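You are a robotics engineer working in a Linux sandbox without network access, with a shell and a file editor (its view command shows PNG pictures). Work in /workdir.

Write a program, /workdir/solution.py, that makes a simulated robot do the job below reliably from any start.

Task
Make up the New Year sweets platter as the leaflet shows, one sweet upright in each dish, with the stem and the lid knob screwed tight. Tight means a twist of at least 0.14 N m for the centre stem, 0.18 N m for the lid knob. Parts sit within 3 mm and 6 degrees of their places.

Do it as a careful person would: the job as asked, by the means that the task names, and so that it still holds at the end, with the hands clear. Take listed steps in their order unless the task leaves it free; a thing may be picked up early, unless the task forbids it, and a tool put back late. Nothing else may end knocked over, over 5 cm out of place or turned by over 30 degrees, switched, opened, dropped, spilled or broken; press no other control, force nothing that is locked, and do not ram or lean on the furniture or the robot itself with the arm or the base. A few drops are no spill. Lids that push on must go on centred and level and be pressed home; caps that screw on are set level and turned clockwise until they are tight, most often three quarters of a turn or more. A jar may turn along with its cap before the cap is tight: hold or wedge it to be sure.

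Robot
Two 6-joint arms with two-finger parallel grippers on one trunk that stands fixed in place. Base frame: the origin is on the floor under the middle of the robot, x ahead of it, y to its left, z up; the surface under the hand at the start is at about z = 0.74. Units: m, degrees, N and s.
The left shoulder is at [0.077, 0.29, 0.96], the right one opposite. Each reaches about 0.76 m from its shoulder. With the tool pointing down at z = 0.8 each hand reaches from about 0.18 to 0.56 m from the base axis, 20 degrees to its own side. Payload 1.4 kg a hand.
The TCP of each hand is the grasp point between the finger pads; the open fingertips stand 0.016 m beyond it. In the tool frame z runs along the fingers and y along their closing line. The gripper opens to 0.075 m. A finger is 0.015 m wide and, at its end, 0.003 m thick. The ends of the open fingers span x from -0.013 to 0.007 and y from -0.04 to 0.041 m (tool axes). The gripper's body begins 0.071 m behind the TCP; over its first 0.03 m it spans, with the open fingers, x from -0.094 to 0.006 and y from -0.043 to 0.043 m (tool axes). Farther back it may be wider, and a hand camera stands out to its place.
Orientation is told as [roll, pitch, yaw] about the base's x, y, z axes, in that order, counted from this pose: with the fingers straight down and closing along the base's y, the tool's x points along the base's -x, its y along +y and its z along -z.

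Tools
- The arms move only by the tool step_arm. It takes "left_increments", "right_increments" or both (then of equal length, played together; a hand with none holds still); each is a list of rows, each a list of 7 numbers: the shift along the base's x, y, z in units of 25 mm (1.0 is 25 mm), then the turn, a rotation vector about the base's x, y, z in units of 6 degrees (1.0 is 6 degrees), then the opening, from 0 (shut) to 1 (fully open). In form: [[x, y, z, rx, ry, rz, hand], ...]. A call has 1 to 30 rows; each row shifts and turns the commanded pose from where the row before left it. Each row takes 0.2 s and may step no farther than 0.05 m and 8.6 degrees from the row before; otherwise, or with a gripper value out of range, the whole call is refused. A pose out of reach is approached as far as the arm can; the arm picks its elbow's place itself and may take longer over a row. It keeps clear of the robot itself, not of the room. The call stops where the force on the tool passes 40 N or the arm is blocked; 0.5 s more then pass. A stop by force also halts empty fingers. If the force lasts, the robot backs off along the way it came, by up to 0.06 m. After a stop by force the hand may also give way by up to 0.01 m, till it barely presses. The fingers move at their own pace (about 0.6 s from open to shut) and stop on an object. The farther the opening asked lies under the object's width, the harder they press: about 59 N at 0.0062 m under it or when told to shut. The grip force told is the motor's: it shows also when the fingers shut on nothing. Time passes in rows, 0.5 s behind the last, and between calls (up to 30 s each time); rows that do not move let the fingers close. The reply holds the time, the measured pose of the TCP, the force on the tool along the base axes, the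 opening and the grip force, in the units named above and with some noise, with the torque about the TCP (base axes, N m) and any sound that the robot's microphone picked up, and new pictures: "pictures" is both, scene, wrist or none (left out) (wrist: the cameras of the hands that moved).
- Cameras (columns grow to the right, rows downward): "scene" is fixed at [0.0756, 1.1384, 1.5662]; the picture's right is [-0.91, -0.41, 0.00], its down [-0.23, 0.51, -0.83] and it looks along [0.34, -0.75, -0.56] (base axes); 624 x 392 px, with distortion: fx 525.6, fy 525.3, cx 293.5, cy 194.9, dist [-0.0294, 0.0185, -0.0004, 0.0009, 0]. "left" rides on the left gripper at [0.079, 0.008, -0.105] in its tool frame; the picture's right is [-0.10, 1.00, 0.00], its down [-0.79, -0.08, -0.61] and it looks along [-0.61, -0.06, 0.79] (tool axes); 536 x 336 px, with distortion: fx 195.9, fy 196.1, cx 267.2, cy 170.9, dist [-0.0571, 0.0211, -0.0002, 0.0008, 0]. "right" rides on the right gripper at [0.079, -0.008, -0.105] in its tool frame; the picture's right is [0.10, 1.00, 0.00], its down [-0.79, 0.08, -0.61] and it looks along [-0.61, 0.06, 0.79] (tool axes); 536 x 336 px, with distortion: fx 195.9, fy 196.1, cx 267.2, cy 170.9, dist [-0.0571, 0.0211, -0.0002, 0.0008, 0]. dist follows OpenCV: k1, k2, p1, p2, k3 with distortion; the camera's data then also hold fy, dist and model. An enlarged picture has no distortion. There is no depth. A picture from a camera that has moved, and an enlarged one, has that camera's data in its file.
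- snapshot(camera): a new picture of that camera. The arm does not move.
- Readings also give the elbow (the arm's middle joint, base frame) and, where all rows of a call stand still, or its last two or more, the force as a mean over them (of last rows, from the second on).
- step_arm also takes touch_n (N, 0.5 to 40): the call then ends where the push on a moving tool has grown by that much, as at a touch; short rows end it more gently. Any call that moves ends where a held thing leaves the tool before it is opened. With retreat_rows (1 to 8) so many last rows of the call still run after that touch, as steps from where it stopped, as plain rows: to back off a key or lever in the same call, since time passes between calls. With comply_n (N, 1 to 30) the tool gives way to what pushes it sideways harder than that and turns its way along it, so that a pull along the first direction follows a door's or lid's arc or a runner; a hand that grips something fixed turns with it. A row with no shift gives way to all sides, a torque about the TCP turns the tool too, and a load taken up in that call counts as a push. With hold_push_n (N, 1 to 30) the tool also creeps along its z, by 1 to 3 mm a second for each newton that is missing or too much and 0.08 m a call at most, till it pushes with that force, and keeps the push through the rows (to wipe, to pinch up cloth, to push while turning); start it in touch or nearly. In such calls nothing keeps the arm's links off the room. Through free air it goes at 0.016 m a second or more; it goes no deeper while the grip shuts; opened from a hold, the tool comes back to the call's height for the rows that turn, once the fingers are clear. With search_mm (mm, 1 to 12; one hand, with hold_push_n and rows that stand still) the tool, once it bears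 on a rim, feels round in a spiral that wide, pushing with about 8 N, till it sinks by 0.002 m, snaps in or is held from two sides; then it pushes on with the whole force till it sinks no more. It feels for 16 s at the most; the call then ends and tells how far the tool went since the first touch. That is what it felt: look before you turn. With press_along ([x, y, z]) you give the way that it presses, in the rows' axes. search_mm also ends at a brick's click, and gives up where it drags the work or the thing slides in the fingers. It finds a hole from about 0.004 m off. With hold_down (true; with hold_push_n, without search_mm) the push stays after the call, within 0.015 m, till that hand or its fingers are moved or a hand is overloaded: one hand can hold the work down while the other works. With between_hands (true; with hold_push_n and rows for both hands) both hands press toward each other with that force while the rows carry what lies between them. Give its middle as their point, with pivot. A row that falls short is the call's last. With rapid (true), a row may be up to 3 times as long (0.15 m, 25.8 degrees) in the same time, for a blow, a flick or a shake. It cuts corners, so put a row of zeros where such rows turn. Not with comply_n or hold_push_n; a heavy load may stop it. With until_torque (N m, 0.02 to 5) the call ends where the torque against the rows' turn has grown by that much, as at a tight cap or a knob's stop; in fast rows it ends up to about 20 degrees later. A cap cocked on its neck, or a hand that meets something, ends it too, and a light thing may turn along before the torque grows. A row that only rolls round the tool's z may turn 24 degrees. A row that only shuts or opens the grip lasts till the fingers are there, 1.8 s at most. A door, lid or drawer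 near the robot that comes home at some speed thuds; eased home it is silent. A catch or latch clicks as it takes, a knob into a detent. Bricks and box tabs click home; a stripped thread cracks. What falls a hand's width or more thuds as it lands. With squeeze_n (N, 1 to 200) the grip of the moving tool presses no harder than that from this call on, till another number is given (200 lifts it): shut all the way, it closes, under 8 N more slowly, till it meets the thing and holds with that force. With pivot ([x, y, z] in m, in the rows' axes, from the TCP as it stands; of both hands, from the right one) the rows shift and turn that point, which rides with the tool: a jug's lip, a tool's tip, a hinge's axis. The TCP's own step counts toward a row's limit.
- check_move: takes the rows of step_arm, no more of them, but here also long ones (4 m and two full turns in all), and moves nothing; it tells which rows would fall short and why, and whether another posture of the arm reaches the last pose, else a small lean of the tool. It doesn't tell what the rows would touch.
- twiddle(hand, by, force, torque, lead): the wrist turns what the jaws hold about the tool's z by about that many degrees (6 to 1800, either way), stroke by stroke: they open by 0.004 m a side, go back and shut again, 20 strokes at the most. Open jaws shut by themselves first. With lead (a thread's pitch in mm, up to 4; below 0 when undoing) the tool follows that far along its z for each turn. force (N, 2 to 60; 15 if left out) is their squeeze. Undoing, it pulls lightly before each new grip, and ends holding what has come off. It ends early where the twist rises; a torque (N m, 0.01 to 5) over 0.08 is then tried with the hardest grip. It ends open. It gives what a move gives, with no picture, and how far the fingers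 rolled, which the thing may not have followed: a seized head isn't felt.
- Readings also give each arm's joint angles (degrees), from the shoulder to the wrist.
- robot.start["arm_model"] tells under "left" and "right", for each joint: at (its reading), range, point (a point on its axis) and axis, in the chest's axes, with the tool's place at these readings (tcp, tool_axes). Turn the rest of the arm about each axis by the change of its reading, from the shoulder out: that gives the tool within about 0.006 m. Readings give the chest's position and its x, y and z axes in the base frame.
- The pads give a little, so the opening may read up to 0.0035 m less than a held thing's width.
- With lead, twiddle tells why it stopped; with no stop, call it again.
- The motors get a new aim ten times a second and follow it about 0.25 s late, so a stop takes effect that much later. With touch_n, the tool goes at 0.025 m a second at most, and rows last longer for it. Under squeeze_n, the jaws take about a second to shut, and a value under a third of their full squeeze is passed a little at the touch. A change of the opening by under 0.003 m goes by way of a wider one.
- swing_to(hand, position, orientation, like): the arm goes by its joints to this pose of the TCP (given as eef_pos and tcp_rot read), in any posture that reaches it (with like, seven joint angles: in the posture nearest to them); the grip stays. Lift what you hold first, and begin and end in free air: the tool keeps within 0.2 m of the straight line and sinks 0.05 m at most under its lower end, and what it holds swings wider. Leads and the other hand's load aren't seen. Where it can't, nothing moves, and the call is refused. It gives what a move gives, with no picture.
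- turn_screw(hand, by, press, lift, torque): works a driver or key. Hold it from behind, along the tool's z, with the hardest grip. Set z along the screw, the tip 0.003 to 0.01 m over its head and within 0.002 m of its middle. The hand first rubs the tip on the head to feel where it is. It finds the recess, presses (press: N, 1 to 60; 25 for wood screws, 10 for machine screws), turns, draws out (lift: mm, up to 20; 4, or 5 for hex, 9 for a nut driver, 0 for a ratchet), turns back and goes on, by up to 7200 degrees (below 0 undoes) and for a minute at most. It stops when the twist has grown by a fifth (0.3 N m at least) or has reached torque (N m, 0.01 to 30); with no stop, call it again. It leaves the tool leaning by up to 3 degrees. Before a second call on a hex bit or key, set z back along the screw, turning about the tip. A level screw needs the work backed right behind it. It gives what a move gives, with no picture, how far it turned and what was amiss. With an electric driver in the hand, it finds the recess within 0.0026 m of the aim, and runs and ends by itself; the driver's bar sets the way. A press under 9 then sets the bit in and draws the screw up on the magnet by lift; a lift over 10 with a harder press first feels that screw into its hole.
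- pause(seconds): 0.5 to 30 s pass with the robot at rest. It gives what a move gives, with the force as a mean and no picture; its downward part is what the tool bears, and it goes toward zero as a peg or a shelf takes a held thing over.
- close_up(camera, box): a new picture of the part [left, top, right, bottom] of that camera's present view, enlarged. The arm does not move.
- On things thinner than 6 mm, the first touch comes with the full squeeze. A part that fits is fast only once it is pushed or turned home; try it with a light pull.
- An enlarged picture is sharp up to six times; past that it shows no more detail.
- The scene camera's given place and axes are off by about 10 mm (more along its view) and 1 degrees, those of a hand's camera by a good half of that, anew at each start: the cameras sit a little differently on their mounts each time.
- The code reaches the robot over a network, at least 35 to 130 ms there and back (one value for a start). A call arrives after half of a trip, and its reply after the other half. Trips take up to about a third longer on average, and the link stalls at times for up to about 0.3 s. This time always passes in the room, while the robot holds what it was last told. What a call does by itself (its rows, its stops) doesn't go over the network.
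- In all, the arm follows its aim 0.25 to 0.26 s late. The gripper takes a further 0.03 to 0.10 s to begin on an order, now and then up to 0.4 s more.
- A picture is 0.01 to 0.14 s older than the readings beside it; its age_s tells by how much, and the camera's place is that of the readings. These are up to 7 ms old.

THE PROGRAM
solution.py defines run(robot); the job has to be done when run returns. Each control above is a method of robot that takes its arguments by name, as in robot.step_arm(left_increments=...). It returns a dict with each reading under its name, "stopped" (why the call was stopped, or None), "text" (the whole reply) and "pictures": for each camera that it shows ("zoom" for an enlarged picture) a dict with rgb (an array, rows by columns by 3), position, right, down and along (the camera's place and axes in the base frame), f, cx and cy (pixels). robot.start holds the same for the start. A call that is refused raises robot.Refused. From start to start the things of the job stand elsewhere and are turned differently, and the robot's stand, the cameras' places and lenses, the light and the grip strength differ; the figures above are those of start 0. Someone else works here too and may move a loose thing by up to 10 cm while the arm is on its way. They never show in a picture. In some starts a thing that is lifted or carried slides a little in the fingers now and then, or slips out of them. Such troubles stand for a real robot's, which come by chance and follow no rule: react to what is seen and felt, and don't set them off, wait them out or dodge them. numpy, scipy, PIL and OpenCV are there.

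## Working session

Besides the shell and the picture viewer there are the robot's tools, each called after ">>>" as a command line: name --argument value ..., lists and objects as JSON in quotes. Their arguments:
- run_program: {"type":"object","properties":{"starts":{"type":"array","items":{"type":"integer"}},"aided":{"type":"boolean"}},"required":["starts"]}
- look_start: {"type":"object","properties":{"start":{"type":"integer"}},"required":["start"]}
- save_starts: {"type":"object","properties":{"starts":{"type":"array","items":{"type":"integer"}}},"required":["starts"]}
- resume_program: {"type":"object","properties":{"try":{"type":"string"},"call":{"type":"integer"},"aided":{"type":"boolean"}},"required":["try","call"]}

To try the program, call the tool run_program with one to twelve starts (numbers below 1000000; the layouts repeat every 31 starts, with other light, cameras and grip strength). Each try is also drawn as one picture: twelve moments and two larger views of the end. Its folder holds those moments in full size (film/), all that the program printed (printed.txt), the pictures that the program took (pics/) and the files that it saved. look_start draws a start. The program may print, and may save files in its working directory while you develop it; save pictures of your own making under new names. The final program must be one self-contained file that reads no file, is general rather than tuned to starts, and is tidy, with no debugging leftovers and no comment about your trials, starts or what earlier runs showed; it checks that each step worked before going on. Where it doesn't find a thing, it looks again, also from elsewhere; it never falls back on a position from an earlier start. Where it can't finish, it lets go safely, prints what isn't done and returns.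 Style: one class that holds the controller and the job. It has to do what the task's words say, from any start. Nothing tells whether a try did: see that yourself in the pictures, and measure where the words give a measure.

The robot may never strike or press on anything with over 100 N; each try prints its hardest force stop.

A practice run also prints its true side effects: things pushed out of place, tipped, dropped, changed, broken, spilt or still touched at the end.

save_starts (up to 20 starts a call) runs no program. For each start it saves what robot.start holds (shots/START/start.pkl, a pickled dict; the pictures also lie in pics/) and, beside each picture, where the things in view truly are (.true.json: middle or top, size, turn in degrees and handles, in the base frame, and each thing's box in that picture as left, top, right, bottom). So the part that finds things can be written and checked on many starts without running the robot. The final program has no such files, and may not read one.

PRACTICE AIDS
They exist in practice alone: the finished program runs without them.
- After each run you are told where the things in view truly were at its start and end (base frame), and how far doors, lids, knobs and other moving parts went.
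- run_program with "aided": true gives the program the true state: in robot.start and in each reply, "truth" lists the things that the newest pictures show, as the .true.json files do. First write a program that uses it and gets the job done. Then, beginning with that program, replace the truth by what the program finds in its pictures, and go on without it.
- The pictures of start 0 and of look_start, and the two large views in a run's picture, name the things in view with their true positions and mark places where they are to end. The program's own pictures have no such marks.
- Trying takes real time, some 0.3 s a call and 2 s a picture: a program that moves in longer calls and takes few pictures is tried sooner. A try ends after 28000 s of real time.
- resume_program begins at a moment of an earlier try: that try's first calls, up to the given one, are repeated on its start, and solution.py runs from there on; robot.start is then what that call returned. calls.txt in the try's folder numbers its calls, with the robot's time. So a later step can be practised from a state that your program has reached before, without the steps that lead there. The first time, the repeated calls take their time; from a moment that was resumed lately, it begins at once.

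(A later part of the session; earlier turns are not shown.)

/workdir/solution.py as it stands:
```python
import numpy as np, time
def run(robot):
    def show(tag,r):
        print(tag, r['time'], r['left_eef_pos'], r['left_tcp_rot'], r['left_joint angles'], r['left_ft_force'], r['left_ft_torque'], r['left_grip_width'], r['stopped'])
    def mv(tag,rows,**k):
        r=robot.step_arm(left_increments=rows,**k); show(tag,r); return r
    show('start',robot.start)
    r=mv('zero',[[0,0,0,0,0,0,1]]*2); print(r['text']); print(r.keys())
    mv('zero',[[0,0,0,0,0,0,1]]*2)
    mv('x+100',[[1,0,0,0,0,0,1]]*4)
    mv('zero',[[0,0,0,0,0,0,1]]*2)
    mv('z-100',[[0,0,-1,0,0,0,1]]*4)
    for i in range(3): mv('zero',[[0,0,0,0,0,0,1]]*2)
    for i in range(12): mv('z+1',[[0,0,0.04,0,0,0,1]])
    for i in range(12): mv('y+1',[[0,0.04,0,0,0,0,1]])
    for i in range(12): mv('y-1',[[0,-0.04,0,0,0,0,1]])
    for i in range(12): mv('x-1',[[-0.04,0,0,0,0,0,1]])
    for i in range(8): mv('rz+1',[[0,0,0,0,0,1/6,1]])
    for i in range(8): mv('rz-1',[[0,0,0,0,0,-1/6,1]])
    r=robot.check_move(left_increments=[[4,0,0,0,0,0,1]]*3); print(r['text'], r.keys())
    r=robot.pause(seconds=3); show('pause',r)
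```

```bash
cd /workdir; mkdir -p dev; cat > dev/kin.py <<'EOF'
import numpy as np
from scipy.spatial.transform import Rotation as Rot
SIGN={'left':1.0,'right':-1.0}
DOWN=np.diag([-1.0,1.0,-1.0])
QLO=np.radians([-148,-88,2,-88,2,-118]); QHI=np.radians([173,118,175,88,178,118])
def rx(a): c,s=np.cos(a),np.sin(a); return np.array([[1,0,0],[0,c,-s],[0,s,c]])
def ry(a): c,s=np.cos(a),np.sin(a); return np.array([[c,0,s],[0,1,0],[-s,0,c]])
def rz(a): c,s=np.cos(a),np.sin(a); return np.array([[c,-s,0],[s,c,0],[0,0,1]])
def expm(v): return Rot.from_rotvec(v).as_matrix()
def logm(R): return Rot.from_matrix(R).as_rotvec()
def pose(R,p):
    T=np.eye(4);T[:3,:3]=R;T[:3,3]=p;return T
def inv(T): return pose(T[:3,:3].T,-T[:3,:3].T@T[:3,3])
WRIST=np.array([0.044,0,0.1663])
def chain(side,q):
    s=SIGN[side]; A=rz(-s*q[0]); b=np.array([0.06,0.3*s,0.96])
    p2=b+A@[0.02,0,0]; p3=p2+A@ry(q[1])@[0,0,0.264]
    p4=p3+A@ry(q[1]+q[2]-np.pi/2)@[0.245,0,0.06]
    B=A@ry(q[1]+q[2]+q[3]-np.pi); p5=p4+B@[0,0,-0.074]
    C=B@rx(s*(q[4]-np.pi/2)); R=C@rz(s*q[5])@DOWN
    pts=np.array([b,p2,p3,p4,p5,p5]); ax=np.array([[0,0,-s],A[:,1],A[:,1],A[:,1],s*B[:,0],s*C[:,2]])
    return pose(R,p5+R@WRIST),pts,ax
def fk(side,q): return chain(side,q)[0]
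def jac(side,q):
    T,P,A=chain(side,q); return np.vstack([np.cross(A,T[:3,3]-P).T,A.T])
def ik(side,T):
    s=SIGN[side]; R=T[:3,:3]; w=T[:3,3]-R@WRIST-[0.06,0.3*s,0.96]
    a=np.arctan2(w[1],w[0]); M=rz(-a)@R@DOWN
    lean=np.arcsin(np.clip(-M[1,2],-1,1)); pitch=np.arctan2(M[0,2],M[2,2]); roll=np.arctan2(M[1,0],M[1,1])
    r=np.hypot(w[0],w[1])-0.02+0.074*np.sin(pitch); z=w[2]+0.074*np.cos(pitch)
    l1,l2=0.264,np.hypot(0.245,0.06); d=np.hypot(r,z)
    c=(d*d-l1*l1-l2*l2)/(2*l1*l2)
    if abs(c)>1: return None
    bend=np.arccos(c); q2=np.arctan2(r,z)-np.arctan2(l2*np.sin(bend),l1+l2*np.cos(bend))
    q3=bend+np.arctan2(0.06,0.245)
    return np.array([-s*a,q2,q3,pitch+np.pi-q2-q3,np.pi/2+s*lean,s*roll])
def margin(q): return -1 if q is None else min((q-QLO).min(),(QHI-q).min())
def read_pose(r,side):
    return pose(Rot.from_euler('xyz',r[side+'_tcp_rot'],degrees=True).as_matrix()@DOWN,r[side+'_eef_pos'])
def read_q(r,side):
    q=np.radians(np.array(r[side+'_joint angles'])[[0,1,3,4,5,6]])
    T=fk(side,q); M=read_pose(r,side); J=jac(side,q)
    e=np.r_[M[:3,3]-T[:3,3],logm(M[:3,:3]@T[:3,:3].T)]
    W=np.r_[[1/1.5e-4]*3,[1/7e-4]*3]
    return q+np.linalg.lstsq(np.vstack([J*W[:,None],np.eye(6)/6e-4]),np.r_[e*W,np.zeros(6)],rcond=None)[0]
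def tool(p,yaw,tilt=0.0):
    return pose(rz(np.radians(yaw))@ry(-np.radians(tilt))@DOWN,p)
EOF
cat > tmp/t1.py <<'EOF'
import sys;sys.path.insert(0,'dev')
from kin import *
import pickle
np.set_printoptions(precision=4,suppress=True,linewidth=150)
E=[]
for s in range(20):
  st=pickle.load(open(f'shots/{s}/start.pkl','rb'))
  for h in SIGN:
    q=np.radians(np.array(st['arm_model'][h]['at'])[[0,1,3,4,5,6]])
    T=fk(h,q);M=read_pose(st,h)
    E.append(np.r_[(M[:3,3]-T[:3,3])*1e3,np.degrees(logm(M[:3,:3]@T[:3,:3].T)),np.degrees(ik(h,T)-q),np.degrees(read_q(st,h)-q)])
    if s<3:
        c=st['pictures'][h]; C=pose(np.c_[c['right'],c['down'],c['along']],c['position']); print(h,(inv(T)@C)[:3].ravel(), c['f'],c['cx'],c['cy'],c['dist'])
print(np.mean(E,0));print(np.std(E,0))
# reach table: max radius for tilt / relative yaw at heights
for z in (0.76,0.80,0.84,0.88):
  print('z',z)
  for tilt in (-20,-10,0,10,20,30,40):
    row=[]
    for yaw in (0,30,60,90,110,130):
        best=0
        for r in np.arange(0.3,0.8,0.005):
            if margin(ik('left',tool([0.06+r,0.3,z],yaw,tilt)))>np.radians(3): best=r
        row.append(best)
    print(tilt,np.array(row))
EOF
python3 tmp/t1.py
```

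```text
left [-0.0967 -0.7876 -0.6086  0.0795  0.9953 -0.0757 -0.0603  0.0076  0.0014 -0.6115  0.7912 -0.1047] 195.9 267.2 170.9 [-0.0571  0.0211 -0.0002  0.0008  0.    ]
right [ 0.098  -0.7874 -0.6086  0.0796  0.9951  0.078   0.0594 -0.0073  0.0007 -0.6115  0.7912 -0.1046] 195.9 267.2 170.9 [-0.0571  0.0211 -0.0002  0.0008  0.    ]
left [-0.0979 -0.7872 -0.6088  0.0737  0.9952 -0.0771 -0.0603  0.0073  0.0005 -0.6117  0.7911 -0.0975] 195.9 267.2 170.9 [-0.0571  0.0211 -0.0002  0.0008  0.    ]
right [ 0.0973 -0.7875 -0.6087  0.0792  0.9953  0.077   0.0595 -0.0072  0.     -0.6116  0.7912 -0.1047] 195.9 267.2 170.9 [-0.0571  0.0211 -0.0002  0.0008  0.    ]
left [-0.0971 -0.787  -0.6094  0.079   0.9953 -0.0767 -0.0595  0.0075  0.0002 -0.6123  0.7907 -0.1047] 195.9 267.2 170.9 [-0.0571  0.0211 -0.0002  0.0008  0.    ]
right [ 0.0975 -0.7865 -0.6097  0.0793  0.9952  0.0771  0.0596 -0.0084  0.0001 -0.6127  0.7903 -0.1047] 195.9 267.2 170.9 [-0.0571  0.0211 -0.0002  0.0008  0.    ]
[-0.0043 -0.1197  0.0128 -0.0056 -0.001  -0.0184 -0.     -0.      0.      0.      0.     -0.      0.0016 -0.0019  0.0012 -0.0002  0.0003 -0.    ]
[0.1314 0.1256 0.1005 0.0296 0.0307 0.0294 0.     0.     0.     0.     0.     0.     0.0217 0.0189 0.0192 0.0189 0.0208 0.021 ]
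z 0.76
-20 [0.4   0.415 0.46  0.52  0.565 0.315]
-10 [0.445 0.455 0.485 0.525 0.555 0.   ]
0 [0.49  0.495 0.51  0.53  0.545 0.   ]
10 [0.53 0.53 0.53 0.53 0.53 0.  ]
20 [0.575 0.57  0.55  0.53  0.515 0.   ]
30 [0.615 0.605 0.57  0.525 0.    0.   ]
40 [0.655 0.64  0.59  0.52  0.    0.   ]
z 0.8
-20 [0.385 0.4   0.45  0.515 0.56  0.315]
-10 [0.44 0.45 0.48 0.52 0.55 0.  ]
0 [0.485 0.49  0.505 0.525 0.54  0.   ]
10 [0.525 0.525 0.525 0.525 0.525 0.   ]
20 [0.57  0.565 0.545 0.525 0.505 0.   ]
30 [0.61  0.6   0.565 0.52  0.    0.   ]
40 [0.65  0.635 0.585 0.515 0.    0.   ]
z 0.84
-20 [0.365 0.385 0.435 0.51  0.555 0.315]
-10 [0.425 0.435 0.465 0.515 0.545 0.   ]
0 [0.475 0.48  0.495 0.515 0.53  0.   ]
10 [0.515 0.515 0.52  0.515 0.515 0.   ]
20 [0.56  0.555 0.54  0.515 0.49  0.   ]
30 [0.605 0.59  0.56  0.51  0.    0.   ]
40 [0.645 0.63  0.58  0.5   0.    0.   ]
z 0.88
-20 [0.335 0.355 0.41  0.49  0.545 0.315]
-10 [0.4   0.41  0.445 0.495 0.53  0.   ]
0 [0.455 0.46  0.48  0.5   0.515 0.   ]
10 [0.505 0.505 0.505 0.5   0.495 0.   ]
20 [0.55  0.545 0.525 0.495 0.465 0.   ]
30 [0.595 0.58  0.55  0.49  0.    0.   ]
40 [0.635 0.62  0.57  0.475 0.    0.   ]
```

```bash
cd /workdir; cat > tmp/t1.py <<'EOF'
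import sys;sys.path.insert(0,'dev')
from kin import *
import pickle
np.set_printoptions(precision=4,suppress=True,linewidth=150)
for s in range(20):
  st=pickle.load(open(f'shots/{s}/start.pkl','rb'))
  o=[]
  for h in SIGN:
    T=fk(h,read_q(st,h))
    c=st['pictures'][h]; C=pose(np.c_[c['right'],c['down'],c['along']],c['position']); o.append((inv(T)@C)[:3,3]); o.append([c['f'],c['cx']])
  print(s,np.concatenate(o),st['pictures']['scene']['rgb'].shape,st['pictures']['scene']['dist'])
EOF
python3 tmp/t1.py
cat > dev/harness.py <<'EOF'
import pickle
class H:
    def __init__(s,robot):
        s.robot=robot; s.last=robot.start; s.log=[]
        s.cmd={h:read_pose(robot.start,h) for h in SIGN}; s.open={h:1.0 for h in SIGN}
        s.rec('start',robot.start)
    def rec(s,tag,r):
        if 'left_eef_pos' in r: s.last=r
        s.log.append(dict(tag=tag,r={k:v for k,v in r.items()},last={k:v for k,v in s.last.items() if k not in('pictures','text')},cmd={h:s.cmd[h].copy() for h in SIGN}))
        return r
    def save(s): pickle.dump(s.log,open('log.pkl','wb'))
    def rows(s,h,path,opening):
        out=[];T=s.cmd[h]
        for N in path:
            out.append([*map(float,(N[:3,3]-T[:3,3])/0.025),*map(float,np.degrees(logm(N[:3,:3]@T[:3,:3].T))/6),float(opening)]);T=N
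        return out
    def line(s,A,B,v=0.025,w=6):
        d=B[:3,3]-A[:3,3];r=logm(B[:3,:3]@A[:3,:3].T)
        n=max(1,int(np.ceil(max(np.linalg.norm(d)/v,np.degrees(np.linalg.norm(r))/w))))
        return [pose(expm(r*k/n)@A[:3,:3],A[:3,3]+d*k/n) for k in range(1,n+1)]
    def play(s,h,path,opening=None,tag='',**k):
        if opening is not None: s.open[h]=opening
        for i in range(0,len(path),30):
            part=path[i:i+30]
            r=s.robot.step_arm(**{h+'_increments':s.rows(h,part,s.open[h])},**k)
            s.cmd[h]=part[-1] if not r['stopped'] else read_pose(r,h)
            s.rec(tag,r)
            if r['stopped']: print('stopped',tag,r['stopped']);break
        return r
    def go(s,h,T,v=0.025,w=6,hold=2,**k):
        return s.play(h,s.line(s.cmd[h],T,v,w)+[T]*hold,**k)
    def snap(s,cam,tag=''): return s.rec(tag,s.robot.snapshot(camera=cam))
    def zoom(s,cam,box,tag=''):
        r=s.rec(tag,s.robot.close_up(camera=cam,box=[int(b) for b in box])); s.log[-1]['cam']=cam; s.log[-1]['box']=box; return r
    def show(s,h,tag=''):
        r=s.last; print(tag,r['time'],r[h+'_eef_pos'],r[h+'_tcp_rot'],r[h+'_ft_force'],r[h+'_ft_torque'],r[h+'_grip_width'],r[h+'_grip_force'],r['stopped'])
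EOF
cat > dev/exp1.py <<'EOF'
def run(robot):
    s=H(robot); rng=np.random.default_rng(1)
    tr=robot.start['truth']; P=np.array([t for t in tr if t['name']=='round platter'][0]['centre'])
    for h in SIGN:
        g=SIGN[h]; base=np.array([0.06,0.3*g]); o='left' if g<0 else 'right'
        s.go(o,tool([0.25,-0.38*g,0.96],0))
        n=0
        while n<22:
            p=np.array([P[0]+rng.uniform(-0.2,-0.02),P[1]+rng.uniform(-0.06,0.14)*g,rng.uniform(0.84,0.93)])
            az=np.degrees(np.arctan2(*(P[:2]-p[:2])[::-1]))
            T=tool(p,az+rng.uniform(-50,50),rng.uniform(-5,30))
            if margin(ik(h,T))<0.08 or any(margin(ik(h,X))<0.02 for X in s.line(s.cmd[h],T)): continue
            n+=1
            s.go(h,T,tag='cal'+h,hold=4,pictures='wrist')
            s.zoom(h,[134,84,402,252],tag='calzoom')
    s.save()
EOF
cat dev/kin.py dev/harness.py dev/exp1.py > solution.py
```

```text
0 [  0.0796   0.0076  -0.1048 195.9    267.2      0.0795  -0.0073  -0.1045 195.9    267.2   ] (392, 624, 3) [-0.0294  0.0185 -0.0004  0.0009  0.    ]
1 [  0.0736   0.0074  -0.0975 195.9    267.2      0.0793  -0.0071  -0.1047 195.9    267.2   ] (392, 624, 3) [-0.0294  0.0185 -0.0004  0.0009  0.    ]
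2 [  0.079    0.0075  -0.1049 195.9    267.2      0.0793  -0.0084  -0.1047 195.9    267.2   ] (392, 624, 3) [-0.0294  0.0185 -0.0004  0.0009  0.    ]
3 [  0.079    0.0076  -0.1047 195.9    267.2      0.0792  -0.0085  -0.1045 195.9    267.2   ] (392, 624, 3) [-0.0294  0.0185 -0.0004  0.0009  0.    ]
4 [  0.0789   0.0076  -0.1048 195.9    267.2      0.079   -0.0083  -0.1044 195.9    267.2   ] (392, 624, 3) [-0.0294  0.0185 -0.0004  0.0009  0.    ]
5 [  0.0789   0.0076  -0.105  195.9    267.2      0.0787  -0.0076  -0.1044 195.9    267.2   ] (392, 624, 3) [-0.0294  0.0185 -0.0004  0.0009  0.    ]
6 [  0.0789   0.0076  -0.1047 195.9    267.2      0.0786  -0.0073  -0.1045 195.9    267.2   ] (392, 624, 3) [-0.0294  0.0185 -0.0004  0.0009  0.    ]
7 [  0.0793   0.0077  -0.1046 195.9    267.2      0.0792  -0.0085  -0.1045 195.9    267.2   ] (392, 624, 3) [-0.0294  0.0185 -0.0004  0.0009  0.    ]
8 [  0.0794   0.0076  -0.1047 195.9    267.2      0.0798  -0.0078  -0.1045 195.9    267.2   ] (392, 624, 3) [-0.0294  0.0185 -0.0004  0.0009  0.    ]
9 [  0.0791   0.0074  -0.1047 195.9    267.2      0.0794  -0.0082  -0.1044 195.9    267.2   ] (392, 624, 3) [-0.0294  0.0185 -0.0004  0.0009  0.    ]
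10 [  0.0794   0.0077  -0.1046 195.9    267.2      0.0799  -0.0078  -0.1046 195.9    267.2   ] (392, 624, 3) [-0.0294  0.0185 -0.0004  0.0009  0.    ]
11 [  0.0793   0.0077  -0.1047 195.9    267.2      0.0802  -0.0076  -0.1047 195.9    267.2   ] (392, 624, 3) [-0.0294  0.0185 -0.0004  0.0009  0.    ]
12 [  0.0793   0.0076  -0.1046 195.9    267.2      0.08    -0.0082  -0.1046 195.9    267.2   ] (392, 624, 3) [-0.0294  0.0185 -0.0004  0.0009  0.    ]
13 [  0.0794   0.0076  -0.1046 195.9    267.2      0.0797  -0.0077  -0.1044 195.9    267.2   ] (392, 624, 3) [-0.0294  0.0185 -0.0004  0.0009  0.    ]
14 [  0.0792   0.0081  -0.1047 195.9    267.2      0.0789  -0.007   -0.1046 195.9    267.2   ] (392, 624, 3) [-0.0294  0.0185 -0.0004  0.0009  0.    ]
15 [  0.0794   0.0075  -0.1049 195.9    267.2      0.0798  -0.0081  -0.1045 195.9    267.2   ] (392, 624, 3) [-0.0294  0.0185 -0.0004  0.0009  0.    ]
16 [  0.0786   0.0078  -0.1047 195.9    267.2      0.0782  -0.0081  -0.1046 195.9    267.2   ] (392, 624, 3) [-0.0294  0.0185 -0.0004  0.0009  0.    ]
17 [  0.0792   0.0078  -0.1048 195.9    267.2      0.0791  -0.0071  -0.1047 195.9    267.2   ] (392, 624, 3) [-0.0294  0.0185 -0.0004  0.0009  0.    ]
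18 [  0.079    0.0079  -0.1047 195.9    267.2      0.0787  -0.008   -0.1043 195.9    267.2   ] (392, 624, 3) [-0.0294  0.0185 -0.0004  0.0009  0.    ]
19 [  0.0796   0.0076  -0.1047 195.9    267.2      0.0798  -0.0076  -0.1047 195.9    267.2   ] (392, 624, 3) [-0.0294  0.0185 -0.0004  0.0009  0.    ]
```

>>> run_program --starts '[3,0,5]' --aided true

```text
start 3: the program ran to its end; ended at 163 s after 90 calls; force stops 0; side effects: none; picture: runs/004_start3/film.png
truly, at the start (base frame, m): round platter middle [0.447, -0.031, 0.752], turned -91.0 degrees; cream petal dish middle [0.302, 0.204, 0.752], turned 179.0 degrees; jelly cup middle [0.261, 0.049, 0.756], turned -29.0 degrees; green petal dish middle [0.285, 0.341, 0.752], turned 166.0 degrees; chocolate ingot middle [0.248, -0.042, 0.755], turned -91.0 degrees; cream petal dish middle [0.447, 0.21, 0.752], turned 90.0 degrees; jelly cup middle [0.261, -0.178, 0.756], turned -152.0 degrees; green petal dish middle [0.418, 0.355, 0.752], turned 90.0 degrees; chocolate ingot middle [0.333, -0.544, 0.755], turned -76.0 degrees; cream petal dish middle [0.555, 0.175, 0.752], turned 90.0 degrees; jelly cup middle [0.28, -0.272, 0.756], turned -127.0 degrees; green petal dish middle [0.575, 0.365, 0.752], turned 139.0 degrees; chocolate ingot middle [0.294, -0.358, 0.755], turned 21.0 degrees; platter lid middle [0.465, -0.365, 0.766], turned -90.0 degrees; centre stem middle [0.679, -0.304, 0.774], turned 123.0 degrees; lid knob middle [0.304, -0.416, 0.753], turned 174.0 degrees
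truly, at the end (base frame, m): round platter middle [0.447, -0.031, 0.752], turned -91.0 degrees; cream petal dish middle [0.302, 0.204, 0.752], turned 179.0 degrees; jelly cup middle [0.261, 0.049, 0.756], turned -29.0 degrees; green petal dish middle [0.285, 0.341, 0.752], turned 166.0 degrees; chocolate ingot middle [0.248, -0.042, 0.755], turned -91.0 degrees; cream petal dish middle [0.447, 0.21, 0.752], turned 90.0 degrees; jelly cup middle [0.261, -0.178, 0.756], turned -152.0 degrees; green petal dish middle [0.418, 0.355, 0.752], turned 90.0 degrees; cream petal dish middle [0.555, 0.175, 0.752], turned 90.0 degrees; green petal dish middle [0.575, 0.365, 0.752], turned 139.0 degrees; platter lid middle [0.465, -0.365, 0.766], turned -90.0 degrees; lid knob middle [0.304, -0.416, 0.753], turned 174.0 degrees; leaflet middle [0.694, -0.04, 0.873], turned -90.0 degrees

start 0: the program ran to its end; ended at 144 s after 90 calls; force stops 0; side effects: none; picture: runs/004_start0/film.png
truly, at the start (base frame, m): round platter middle [0.552, 0.022, 0.752], turned -90.0 degrees; cream petal dish middle [0.397, 0.224, 0.752], turned -10.0 degrees; jelly cup middle [0.394, 0.09, 0.756], turned -176.0 degrees; green petal dish middle [0.388, 0.342, 0.752], turned 10.0 degrees; chocolate ingot middle [0.438, -0.137, 0.755], turned 2.0 degrees; cream petal dish middle [0.522, 0.235, 0.752], turned 85.0 degrees; jelly cup middle [0.366, -0.064, 0.756], turned -170.0 degrees; green petal dish middle [0.514, 0.495, 0.752], turned -90.0 degrees; chocolate ingot middle [0.366, -0.405, 0.755], turned 99.0 degrees; cream petal dish middle [0.643, 0.217, 0.752], turned 102.0 degrees; jelly cup middle [0.38, -0.201, 0.756], turned 128.0 degrees; green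 petal dish middle [0.723, 0.384, 0.752], turned 88.0 degrees; chocolate ingot middle [0.399, -0.292, 0.755], turned 160.0 degrees; platter lid middle [0.634, -0.367, 0.766], turned -165.0 degrees; centre stem middle [0.63, -0.159, 0.774], turned -93.0 degrees; lid knob middle [0.394, -0.468, 0.753], turned -107.0 degrees
truly, at the end (base frame, m): round platter middle [0.552, 0.022, 0.752], turned -90.0 degrees; cream petal dish middle [0.397, 0.224, 0.752], turned -10.0 degrees; jelly cup middle [0.394, 0.09, 0.756], turned -176.0 degrees; green petal dish middle [0.388, 0.342, 0.752], turned 10.0 degrees; chocolate ingot middle [0.438, -0.137, 0.755], turned 2.0 degrees; cream petal dish middle [0.522, 0.235, 0.752], turned 85.0 degrees; jelly cup middle [0.366, -0.064, 0.756], turned -170.0 degrees; green petal dish middle [0.514, 0.495, 0.752], turned -90.0 degrees; chocolate ingot middle [0.366, -0.405, 0.755], turned 99.0 degrees; cream petal dish middle [0.643, 0.217, 0.752], turned 102.0 degrees; jelly cup middle [0.38, -0.201, 0.756], turned 128.0 degrees; green petal dish middle [0.723, 0.384, 0.752], turned 88.0 degrees; chocolate ingot middle [0.399, -0.292, 0.755], turned 160.0 degrees; platter lid middle [0.634, -0.367, 0.766], turned -165.0 degrees; centre stem middle [0.63, -0.159, 0.774], turned -93.0 degrees; lid knob middle [0.394, -0.468, 0.753], turned -107.0 degrees

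start 5: the program ran to its end; ended at 152 s after 90 calls; force stops 0; side effects: none; picture: runs/004_start5/film.png
truly, at the start (base frame, m): round platter middle [0.501, 0.067, 0.752], turned -90.0 degrees; cream petal dish middle [0.335, 0.28, 0.752], turned 101.0 degrees; jelly cup middle [0.318, 0.116, 0.756], turned 159.0 degrees; green petal dish middle [0.351, 0.469, 0.752], turned -68.0 degrees; chocolate ingot middle [0.481, -0.097, 0.755], turned -169.0 degrees; cream petal dish middle [0.452, 0.282, 0.752], turned 79.0 degrees; jelly cup middle [0.36, -0.111, 0.756], turned -100.0 degrees; green petal dish middle [0.504, 0.51, 0.752], turned -81.0 degrees; chocolate ingot middle [0.286, -0.1, 0.755], turned 127.0 degrees; cream petal dish middle [0.584, 0.265, 0.752], turned 83.0 degrees; jelly cup middle [0.314, -0.182, 0.756], turned -94.0 degrees; green petal dish middle [0.632, 0.406, 0.752], turned -60.0 degrees; chocolate ingot middle [0.342, -0.289, 0.755], turned 99.0 degrees; platter lid middle [0.513, -0.28, 0.766], turned -92.0 degrees; centre stem middle [0.586, -0.095, 0.774], turned 48.0 degrees; lid knob middle [0.325, -0.373, 0.753], turned 156.0 degrees
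truly, at the end (base frame, m): round platter middle [0.501, 0.067, 0.752], turned -90.0 degrees; cream petal dish middle [0.335, 0.28, 0.752], turned 101.0 degrees; jelly cup middle [0.318, 0.116, 0.756], turned 159.0 degrees; green petal dish middle [0.351, 0.469, 0.752], turned -68.0 degrees; chocolate ingot middle [0.481, -0.097, 0.755], turned -169.0 degrees; cream petal dish middle [0.452, 0.282, 0.752], turned 79.0 degrees; jelly cup middle [0.36, -0.111, 0.756], turned -100.0 degrees; green petal dish middle [0.504, 0.51, 0.752], turned -81.0 degrees; chocolate ingot middle [0.286, -0.1, 0.755], turned 127.0 degrees; cream petal dish middle [0.584, 0.265, 0.752], turned 83.0 degrees; jelly cup middle [0.314, -0.182, 0.756], turned -94.0 degrees; green petal dish middle [0.632, 0.406, 0.752], turned -60.0 degrees; platter lid middle [0.513, -0.28, 0.766], turned -92.0 degrees; centre stem middle [0.586, -0.095, 0.774], turned 48.0 degrees; leaflet middle [0.744, 0.06, 0.873], turned -90.0 degrees
```

```bash
cd /workdir; ls runs runs/004*/ | head -30; ls runs/004*/pics | head
```

```text
runs:
002_start0
003_start0
004_start0
004_start3
004_start5

runs/004_start0/:
calls.txt
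film
film.png
log.pkl
pics
printed.txt
solution.py

runs/004_start3/:
calls.txt
film
film.png
log.pkl
pics
printed.txt
solution.py

runs/004_start5/:
calls.txt
film
film.png
log.pkl
runs/004_start0/pics:
000_left.json
000_left.png
000_right.json
000_right.png
000_scene.json
000_scene.png
002_left.json
002_left.png
004_zoom.json
```

```bash
cd /workdir; ls -l --time-style=full-iso runs/004*/log.pkl; python3 - <<'EOF'
import pickle,numpy as np
from PIL import Image
L=pickle.load(open('runs/004_start0/log.pkl','rb'))
ims=[e['r']['pictures'][e['tag'][3:]]['rgb'] for e in L if e['tag'] in('calleft','calright')]
z=[e['r']['pictures']['zoom'] for e in L if e['tag']=='calzoom']
print({k:(v if k!='rgb' else v.shape) for k,v in z[0].items()})
print([t for t in L[-2]['r']['truth'] if t['name']=='leaflet'])
W=Image.new('RGB',(536*3,336*3))
for i,k in enumerate([0,3,6,9,24,30]): W.paste(Image.fromarray(ims[k]),((i%3)*536,(i//3)*336))
for i,k in enumerate([0,3,6]): W.paste(Image.fromarray(z[k]['rgb']),((i%3)*536,2*336))
W.save('tmp/a.png')
EOF
```

```text
-rw-r--r-- 1 agent agent 49486711 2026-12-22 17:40:43.389735719 +0000 runs/004_start0/log.pkl
-rw-r--r-- 1 agent agent 49486474 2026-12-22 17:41:02.641734855 +0000 runs/004_start3/log.pkl
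-rw-r--r-- 1 agent agent 49486956 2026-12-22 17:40:56.081735149 +0000 runs/004_start5/log.pkl
{'position': array([0.3487, 0.1675, 0.9537]), 'right': array([0.1853, 0.9827, 0.0013]), 'down': array([ 0.7166, -0.1361,  0.6841]), 'along': array([ 0.6725, -0.1259, -0.7294]), 'f': 375.5, 'cx': 266.8, 'cy': 171.5, 'age_s': 0.024, 'rgb': (332, 536, 3)}
[]
```

View /workdir/tmp/a.png

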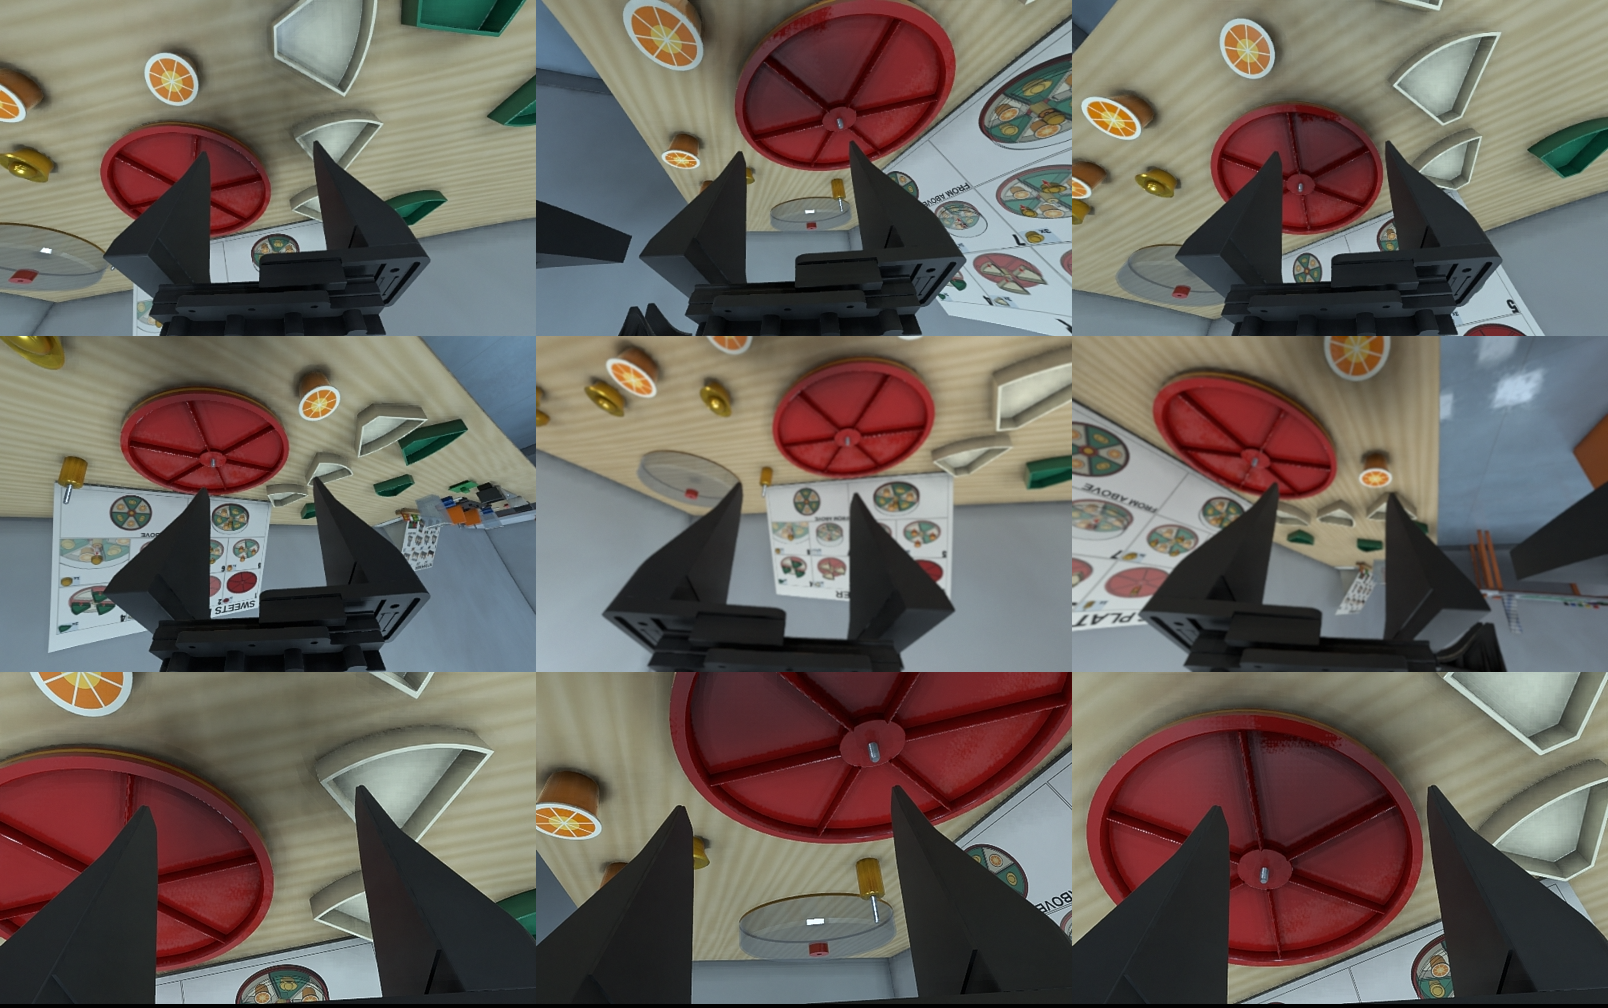

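```bash
cd /workdir; cat >> dev/kin.py <<'EOF'
def cam_pose(c): 
    R=np.c_[c['right'],c['down'],c['along']]; U,_,V=np.linalg.svd(R); return pose(U@V,c['position'])
def proj(c,T,X):
    P=(np.asarray(X)-T[:3,3])@T[:3,:3]; x=P[...,0]/P[...,2]; y=P[...,1]/P[...,2]
    if 'dist' in c and c['dist'] is not None:
        k1,k2,p1,p2,k3=c['dist']; r2=x*x+y*y; g=1+r2*(k1+r2*(k2+r2*k3))
        x,y=x*g+2*p1*x*y+p2*(r2+2*x*x),y*g+p1*(r2+2*y*y)+2*p2*x*y
    return np.stack([c['cx']+c['f']*x,c['cy']+c.get('fy',c['f'])*y],-1)
EOF
cat > dev/exp2.py <<'EOF'
def run(robot):
    s=H(robot)
    tr=robot.start['truth']
    def get(n,i=0): return np.array([t for t in tr if t['name']==n][i]['centre'])
    def look(h,p,yaw,tilt,X,half,tag):
        T=tool(p,yaw,tilt)
        if margin(ik(h,T))<0.03: print('skip',tag,p,yaw,tilt); return
        r=s.go(h,T,tag=tag,hold=4,pictures='wrist'); c=r['pictures'][h]
        u=proj(c,cam_pose(c),X); d=np.linalg.norm(X-c['position']); w=np.clip(half/d*196*1.2+10,45,260); hh=w*0.627
        u=np.clip(u,[w,hh],[536-w,336-hh])
        s.zoom(h,[u[0]-w,u[1]-hh,u[0]+w,u[1]+hh],tag=tag+'_z')
    s.go('right',tool([0.25,-0.38,0.96],0))
    h='left'
    X=get('cream petal dish',1)
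    for yaw,tilt,dz in ((0,-10,0.07),(0,20,0.05),(-60,0,0.07),(60,0,0.07)):
        look(h,X+rz(np.radians(yaw))@[0.01,0,dz],yaw,tilt,X,0.08,'cream')
    X=get('green petal dish',1)
    for yaw,tilt,dz in ((0,-10,0.07),(0,20,0.05),(-60,0,0.07),(60,0,0.07)):
        look(h,X+rz(np.radians(yaw))@[0.01,0,dz],yaw,tilt,X,0.08,'green')
    s.go(h,tool([0.35,0.2,0.9],0))
    X=get('jelly cup',0)
    for yaw,tilt,dz in ((-30,-10,0.06),(-30,25,0.05)):
        look(h,X+rz(np.radians(yaw))@[-0.02 if tilt>0 else 0.03,0,dz],yaw,tilt,X,0.04,'jelly')
    X=get('round platter',0)
    for yaw,tilt,dz,dx in ((-30,-10,0.13,0.0),(-30,0,0.10,0.02),(-30,25,0.05,-0.03),(0,25,0.06,-0.04)):
        look(h,X+rz(np.radians(yaw))@[dx,0,dz],yaw,tilt,X,0.17 if tilt<=0 else 0.06,'platter')
    s.go(h,tool([0.42,0.03,0.92],0,10))
    for X in ([0.64,-0.12,0.79],[0.64,0.04,0.79],[0.70,0.0,0.87],[0.70,-0.1,0.87]):
        look(h,[0.5,X[1]*0.3+0.03,0.9],-10,15,np.array(X),0.06,'leaflet')
    s.go(h,tool([0.25,0.38,0.96],0))
    h='right'
    X=get('chocolate ingot',2)
    for yaw,tilt,dz in ((20,-10,0.06),(20,30,0.04),(100,30,0.04)):
        look(h,X+rz(np.radians(yaw))@[-0.02 if tilt>0 else 0.03,0,dz],yaw,tilt,X,0.035,'ingot')
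    X=get('lid knob',0)
    for yaw,tilt,dz in ((0,-10,0.06),(-30,35,0.04)):
        look(h,X+rz(np.radians(yaw))@[-0.02 if tilt>0 else 0.03,0,dz],yaw,tilt,X,0.03,'knob')
    s.go(h,tool([0.35,-0.35,0.9],0))
    X=get('platter lid',0)
    for yaw,tilt,dz,dx,half in ((0,-10,0.13,0.0,0.17),(0,0,0.10,0.02,0.04),(0,25,0.08,-0.03,0.04),(0,25,0.08,-0.1,0.17)):
        look(h,X+rz(np.radians(yaw))@[dx,0,dz],yaw,tilt,X+[0,0,0.01],half,'lid')
    X=get('centre stem',0)
    for yaw,tilt,dz,dx in ((0,30,0.09,-0.06),(0,35,0.06,-0.04)):
        look(h,X+rz(np.radians(yaw))@[dx,0,dz],yaw,tilt,X,0.06,'stem')
    s.go(h,tool([0.45,-0.3,0.9],0))
    for op in (1,0.66,0.33,0):
        s.go(h,s.cmd[h],hold=5,opening=op,tag='fing',pictures='wrist')
        s.zoom(h,[178,115,358,228],tag='fing_z')
    s.save()
EOF
cat dev/kin.py dev/harness.py dev/exp2.py > solution.py
```

```text
(no output)
```

>>> run_program --starts '[3]' --aided true

```text
start 3: the program ran to its end; ended at 100 s after 60 calls; force stops 0; side effects: none; picture: runs/005_start3/film.png
truly, at the start (base frame, m): round platter middle [0.447, -0.031, 0.752], turned -91.0 degrees; cream petal dish middle [0.302, 0.204, 0.752], turned 179.0 degrees; jelly cup middle [0.261, 0.049, 0.756], turned -29.0 degrees; green petal dish middle [0.285, 0.341, 0.752], turned 166.0 degrees; chocolate ingot middle [0.248, -0.042, 0.755], turned -91.0 degrees; cream petal dish middle [0.447, 0.21, 0.752], turned 90.0 degrees; jelly cup middle [0.261, -0.178, 0.756], turned -152.0 degrees; green petal dish middle [0.418, 0.355, 0.752], turned 90.0 degrees; chocolate ingot middle [0.333, -0.544, 0.755], turned -76.0 degrees; cream petal dish middle [0.555, 0.175, 0.752], turned 90.0 degrees; jelly cup middle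 [0.28, -0.272, 0.756], turned -127.0 degrees; green petal dish middle [0.575, 0.365, 0.752], turned 139.0 degrees; chocolate ingot middle [0.294, -0.358, 0.755], turned 21.0 degrees; platter lid middle [0.465, -0.365, 0.766], turned -90.0 degrees; centre stem middle [0.679, -0.304, 0.774], turned 123.0 degrees; lid knob middle [0.304, -0.416, 0.753], turned 174.0 degrees
truly, at the end (base frame, m): round platter middle [0.447, -0.031, 0.752], turned -91.0 degrees; cream petal dish middle [0.302, 0.204, 0.752], turned 179.0 degrees; jelly cup middle [0.261, 0.049, 0.756], turned -29.0 degrees; green petal dish middle [0.285, 0.341, 0.752], turned 166.0 degrees; chocolate ingot middle [0.248, -0.042, 0.755], turned -91.0 degrees; cream petal dish middle [0.447, 0.21, 0.752], turned 90.0 degrees; jelly cup middle [0.261, -0.178, 0.756], turned -152.0 degrees; green petal dish middle [0.418, 0.355, 0.752], turned 90.0 degrees; chocolate ingot middle [0.333, -0.544, 0.755], turned -76.0 degrees; cream petal dish middle [0.555, 0.175, 0.752], turned 90.0 degrees; jelly cup middle [0.28, -0.272, 0.756], turned -127.0 degrees; green petal dish middle [0.575, 0.365, 0.752], turned 139.0 degrees; chocolate ingot middle [0.294, -0.358, 0.755], turned 21.0 degrees; platter lid middle [0.465, -0.365, 0.766], turned -90.0 degrees; centre stem middle [0.679, -0.304, 0.774], turned 123.0 degrees; lid knob middle [0.304, -0.416, 0.753], turned 174.0 degrees
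skip platter [ 0.447 -0.031  0.882] -30 -10
skip platter [ 0.46432051 -0.041       0.852     ] -30 0
skip leaflet [0.5, -0.005999999999999998, 0.9] -10 15
skip leaflet [0.5, 0.0, 0.9] -10 15
skip ingot [ 0.29747296 -0.37769616  0.795     ] 100 30
skip lid [ 0.465 -0.365  0.896] 0 -10
```

```bash
cd /workdir; cat runs/005*/printed.txt; cat > dev/mont.py <<'EOF'
import numpy as np
from PIL import Image, ImageDraw
def mont(ims,fn,cols=3,labels=None):
    w=max(i.shape[1] for i in ims);h=max(i.shape[0] for i in ims);rows=(len(ims)+cols-1)//cols
    W=Image.new('RGB',(w*cols,h*rows));d=ImageDraw.Draw(W)
    for k,i in enumerate(ims):
        W.paste(Image.fromarray(np.uint8(i)),((k%cols)*w,(k//cols)*h))
        d.text(((k%cols)*w+3,(k//cols)*h+3),str(labels[k] if labels else k),fill=(0,255,255))
    W.save(fn)
EOF
python3 - <<'EOF'
import pickle,sys;sys.path.insert(0,'dev')
from mont import *
L=pickle.load(open('runs/005_start3/log.pkl','rb'))
Z=[(i,e) for i,e in enumerate(L) if e['tag'].endswith('_z')]
print([t for e in L for t in e['r'].get('truth',[]) if t['name']=='leaflet'][:1])
for k,(a,b) in enumerate(((0,12),(12,24),(24,36))):
    z=Z[a:b]; mont([e['r']['pictures']['zoom']['rgb'] for i,e in z],f'tmp/g{k}.png',labels=[f"{i} {e['tag']}" for i,e in z])
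EOF
```

```text
skip platter [ 0.447 -0.031  0.882] -30 -10
skip platter [ 0.46432051 -0.041       0.852     ] -30 0
skip leaflet [0.5, -0.005999999999999998, 0.9] -10 15
skip leaflet [0.5, 0.0, 0.9] -10 15
skip ingot [ 0.29747296 -0.37769616  0.795     ] 100 30
skip lid [ 0.465 -0.365  0.896] 0 -10
[]
```

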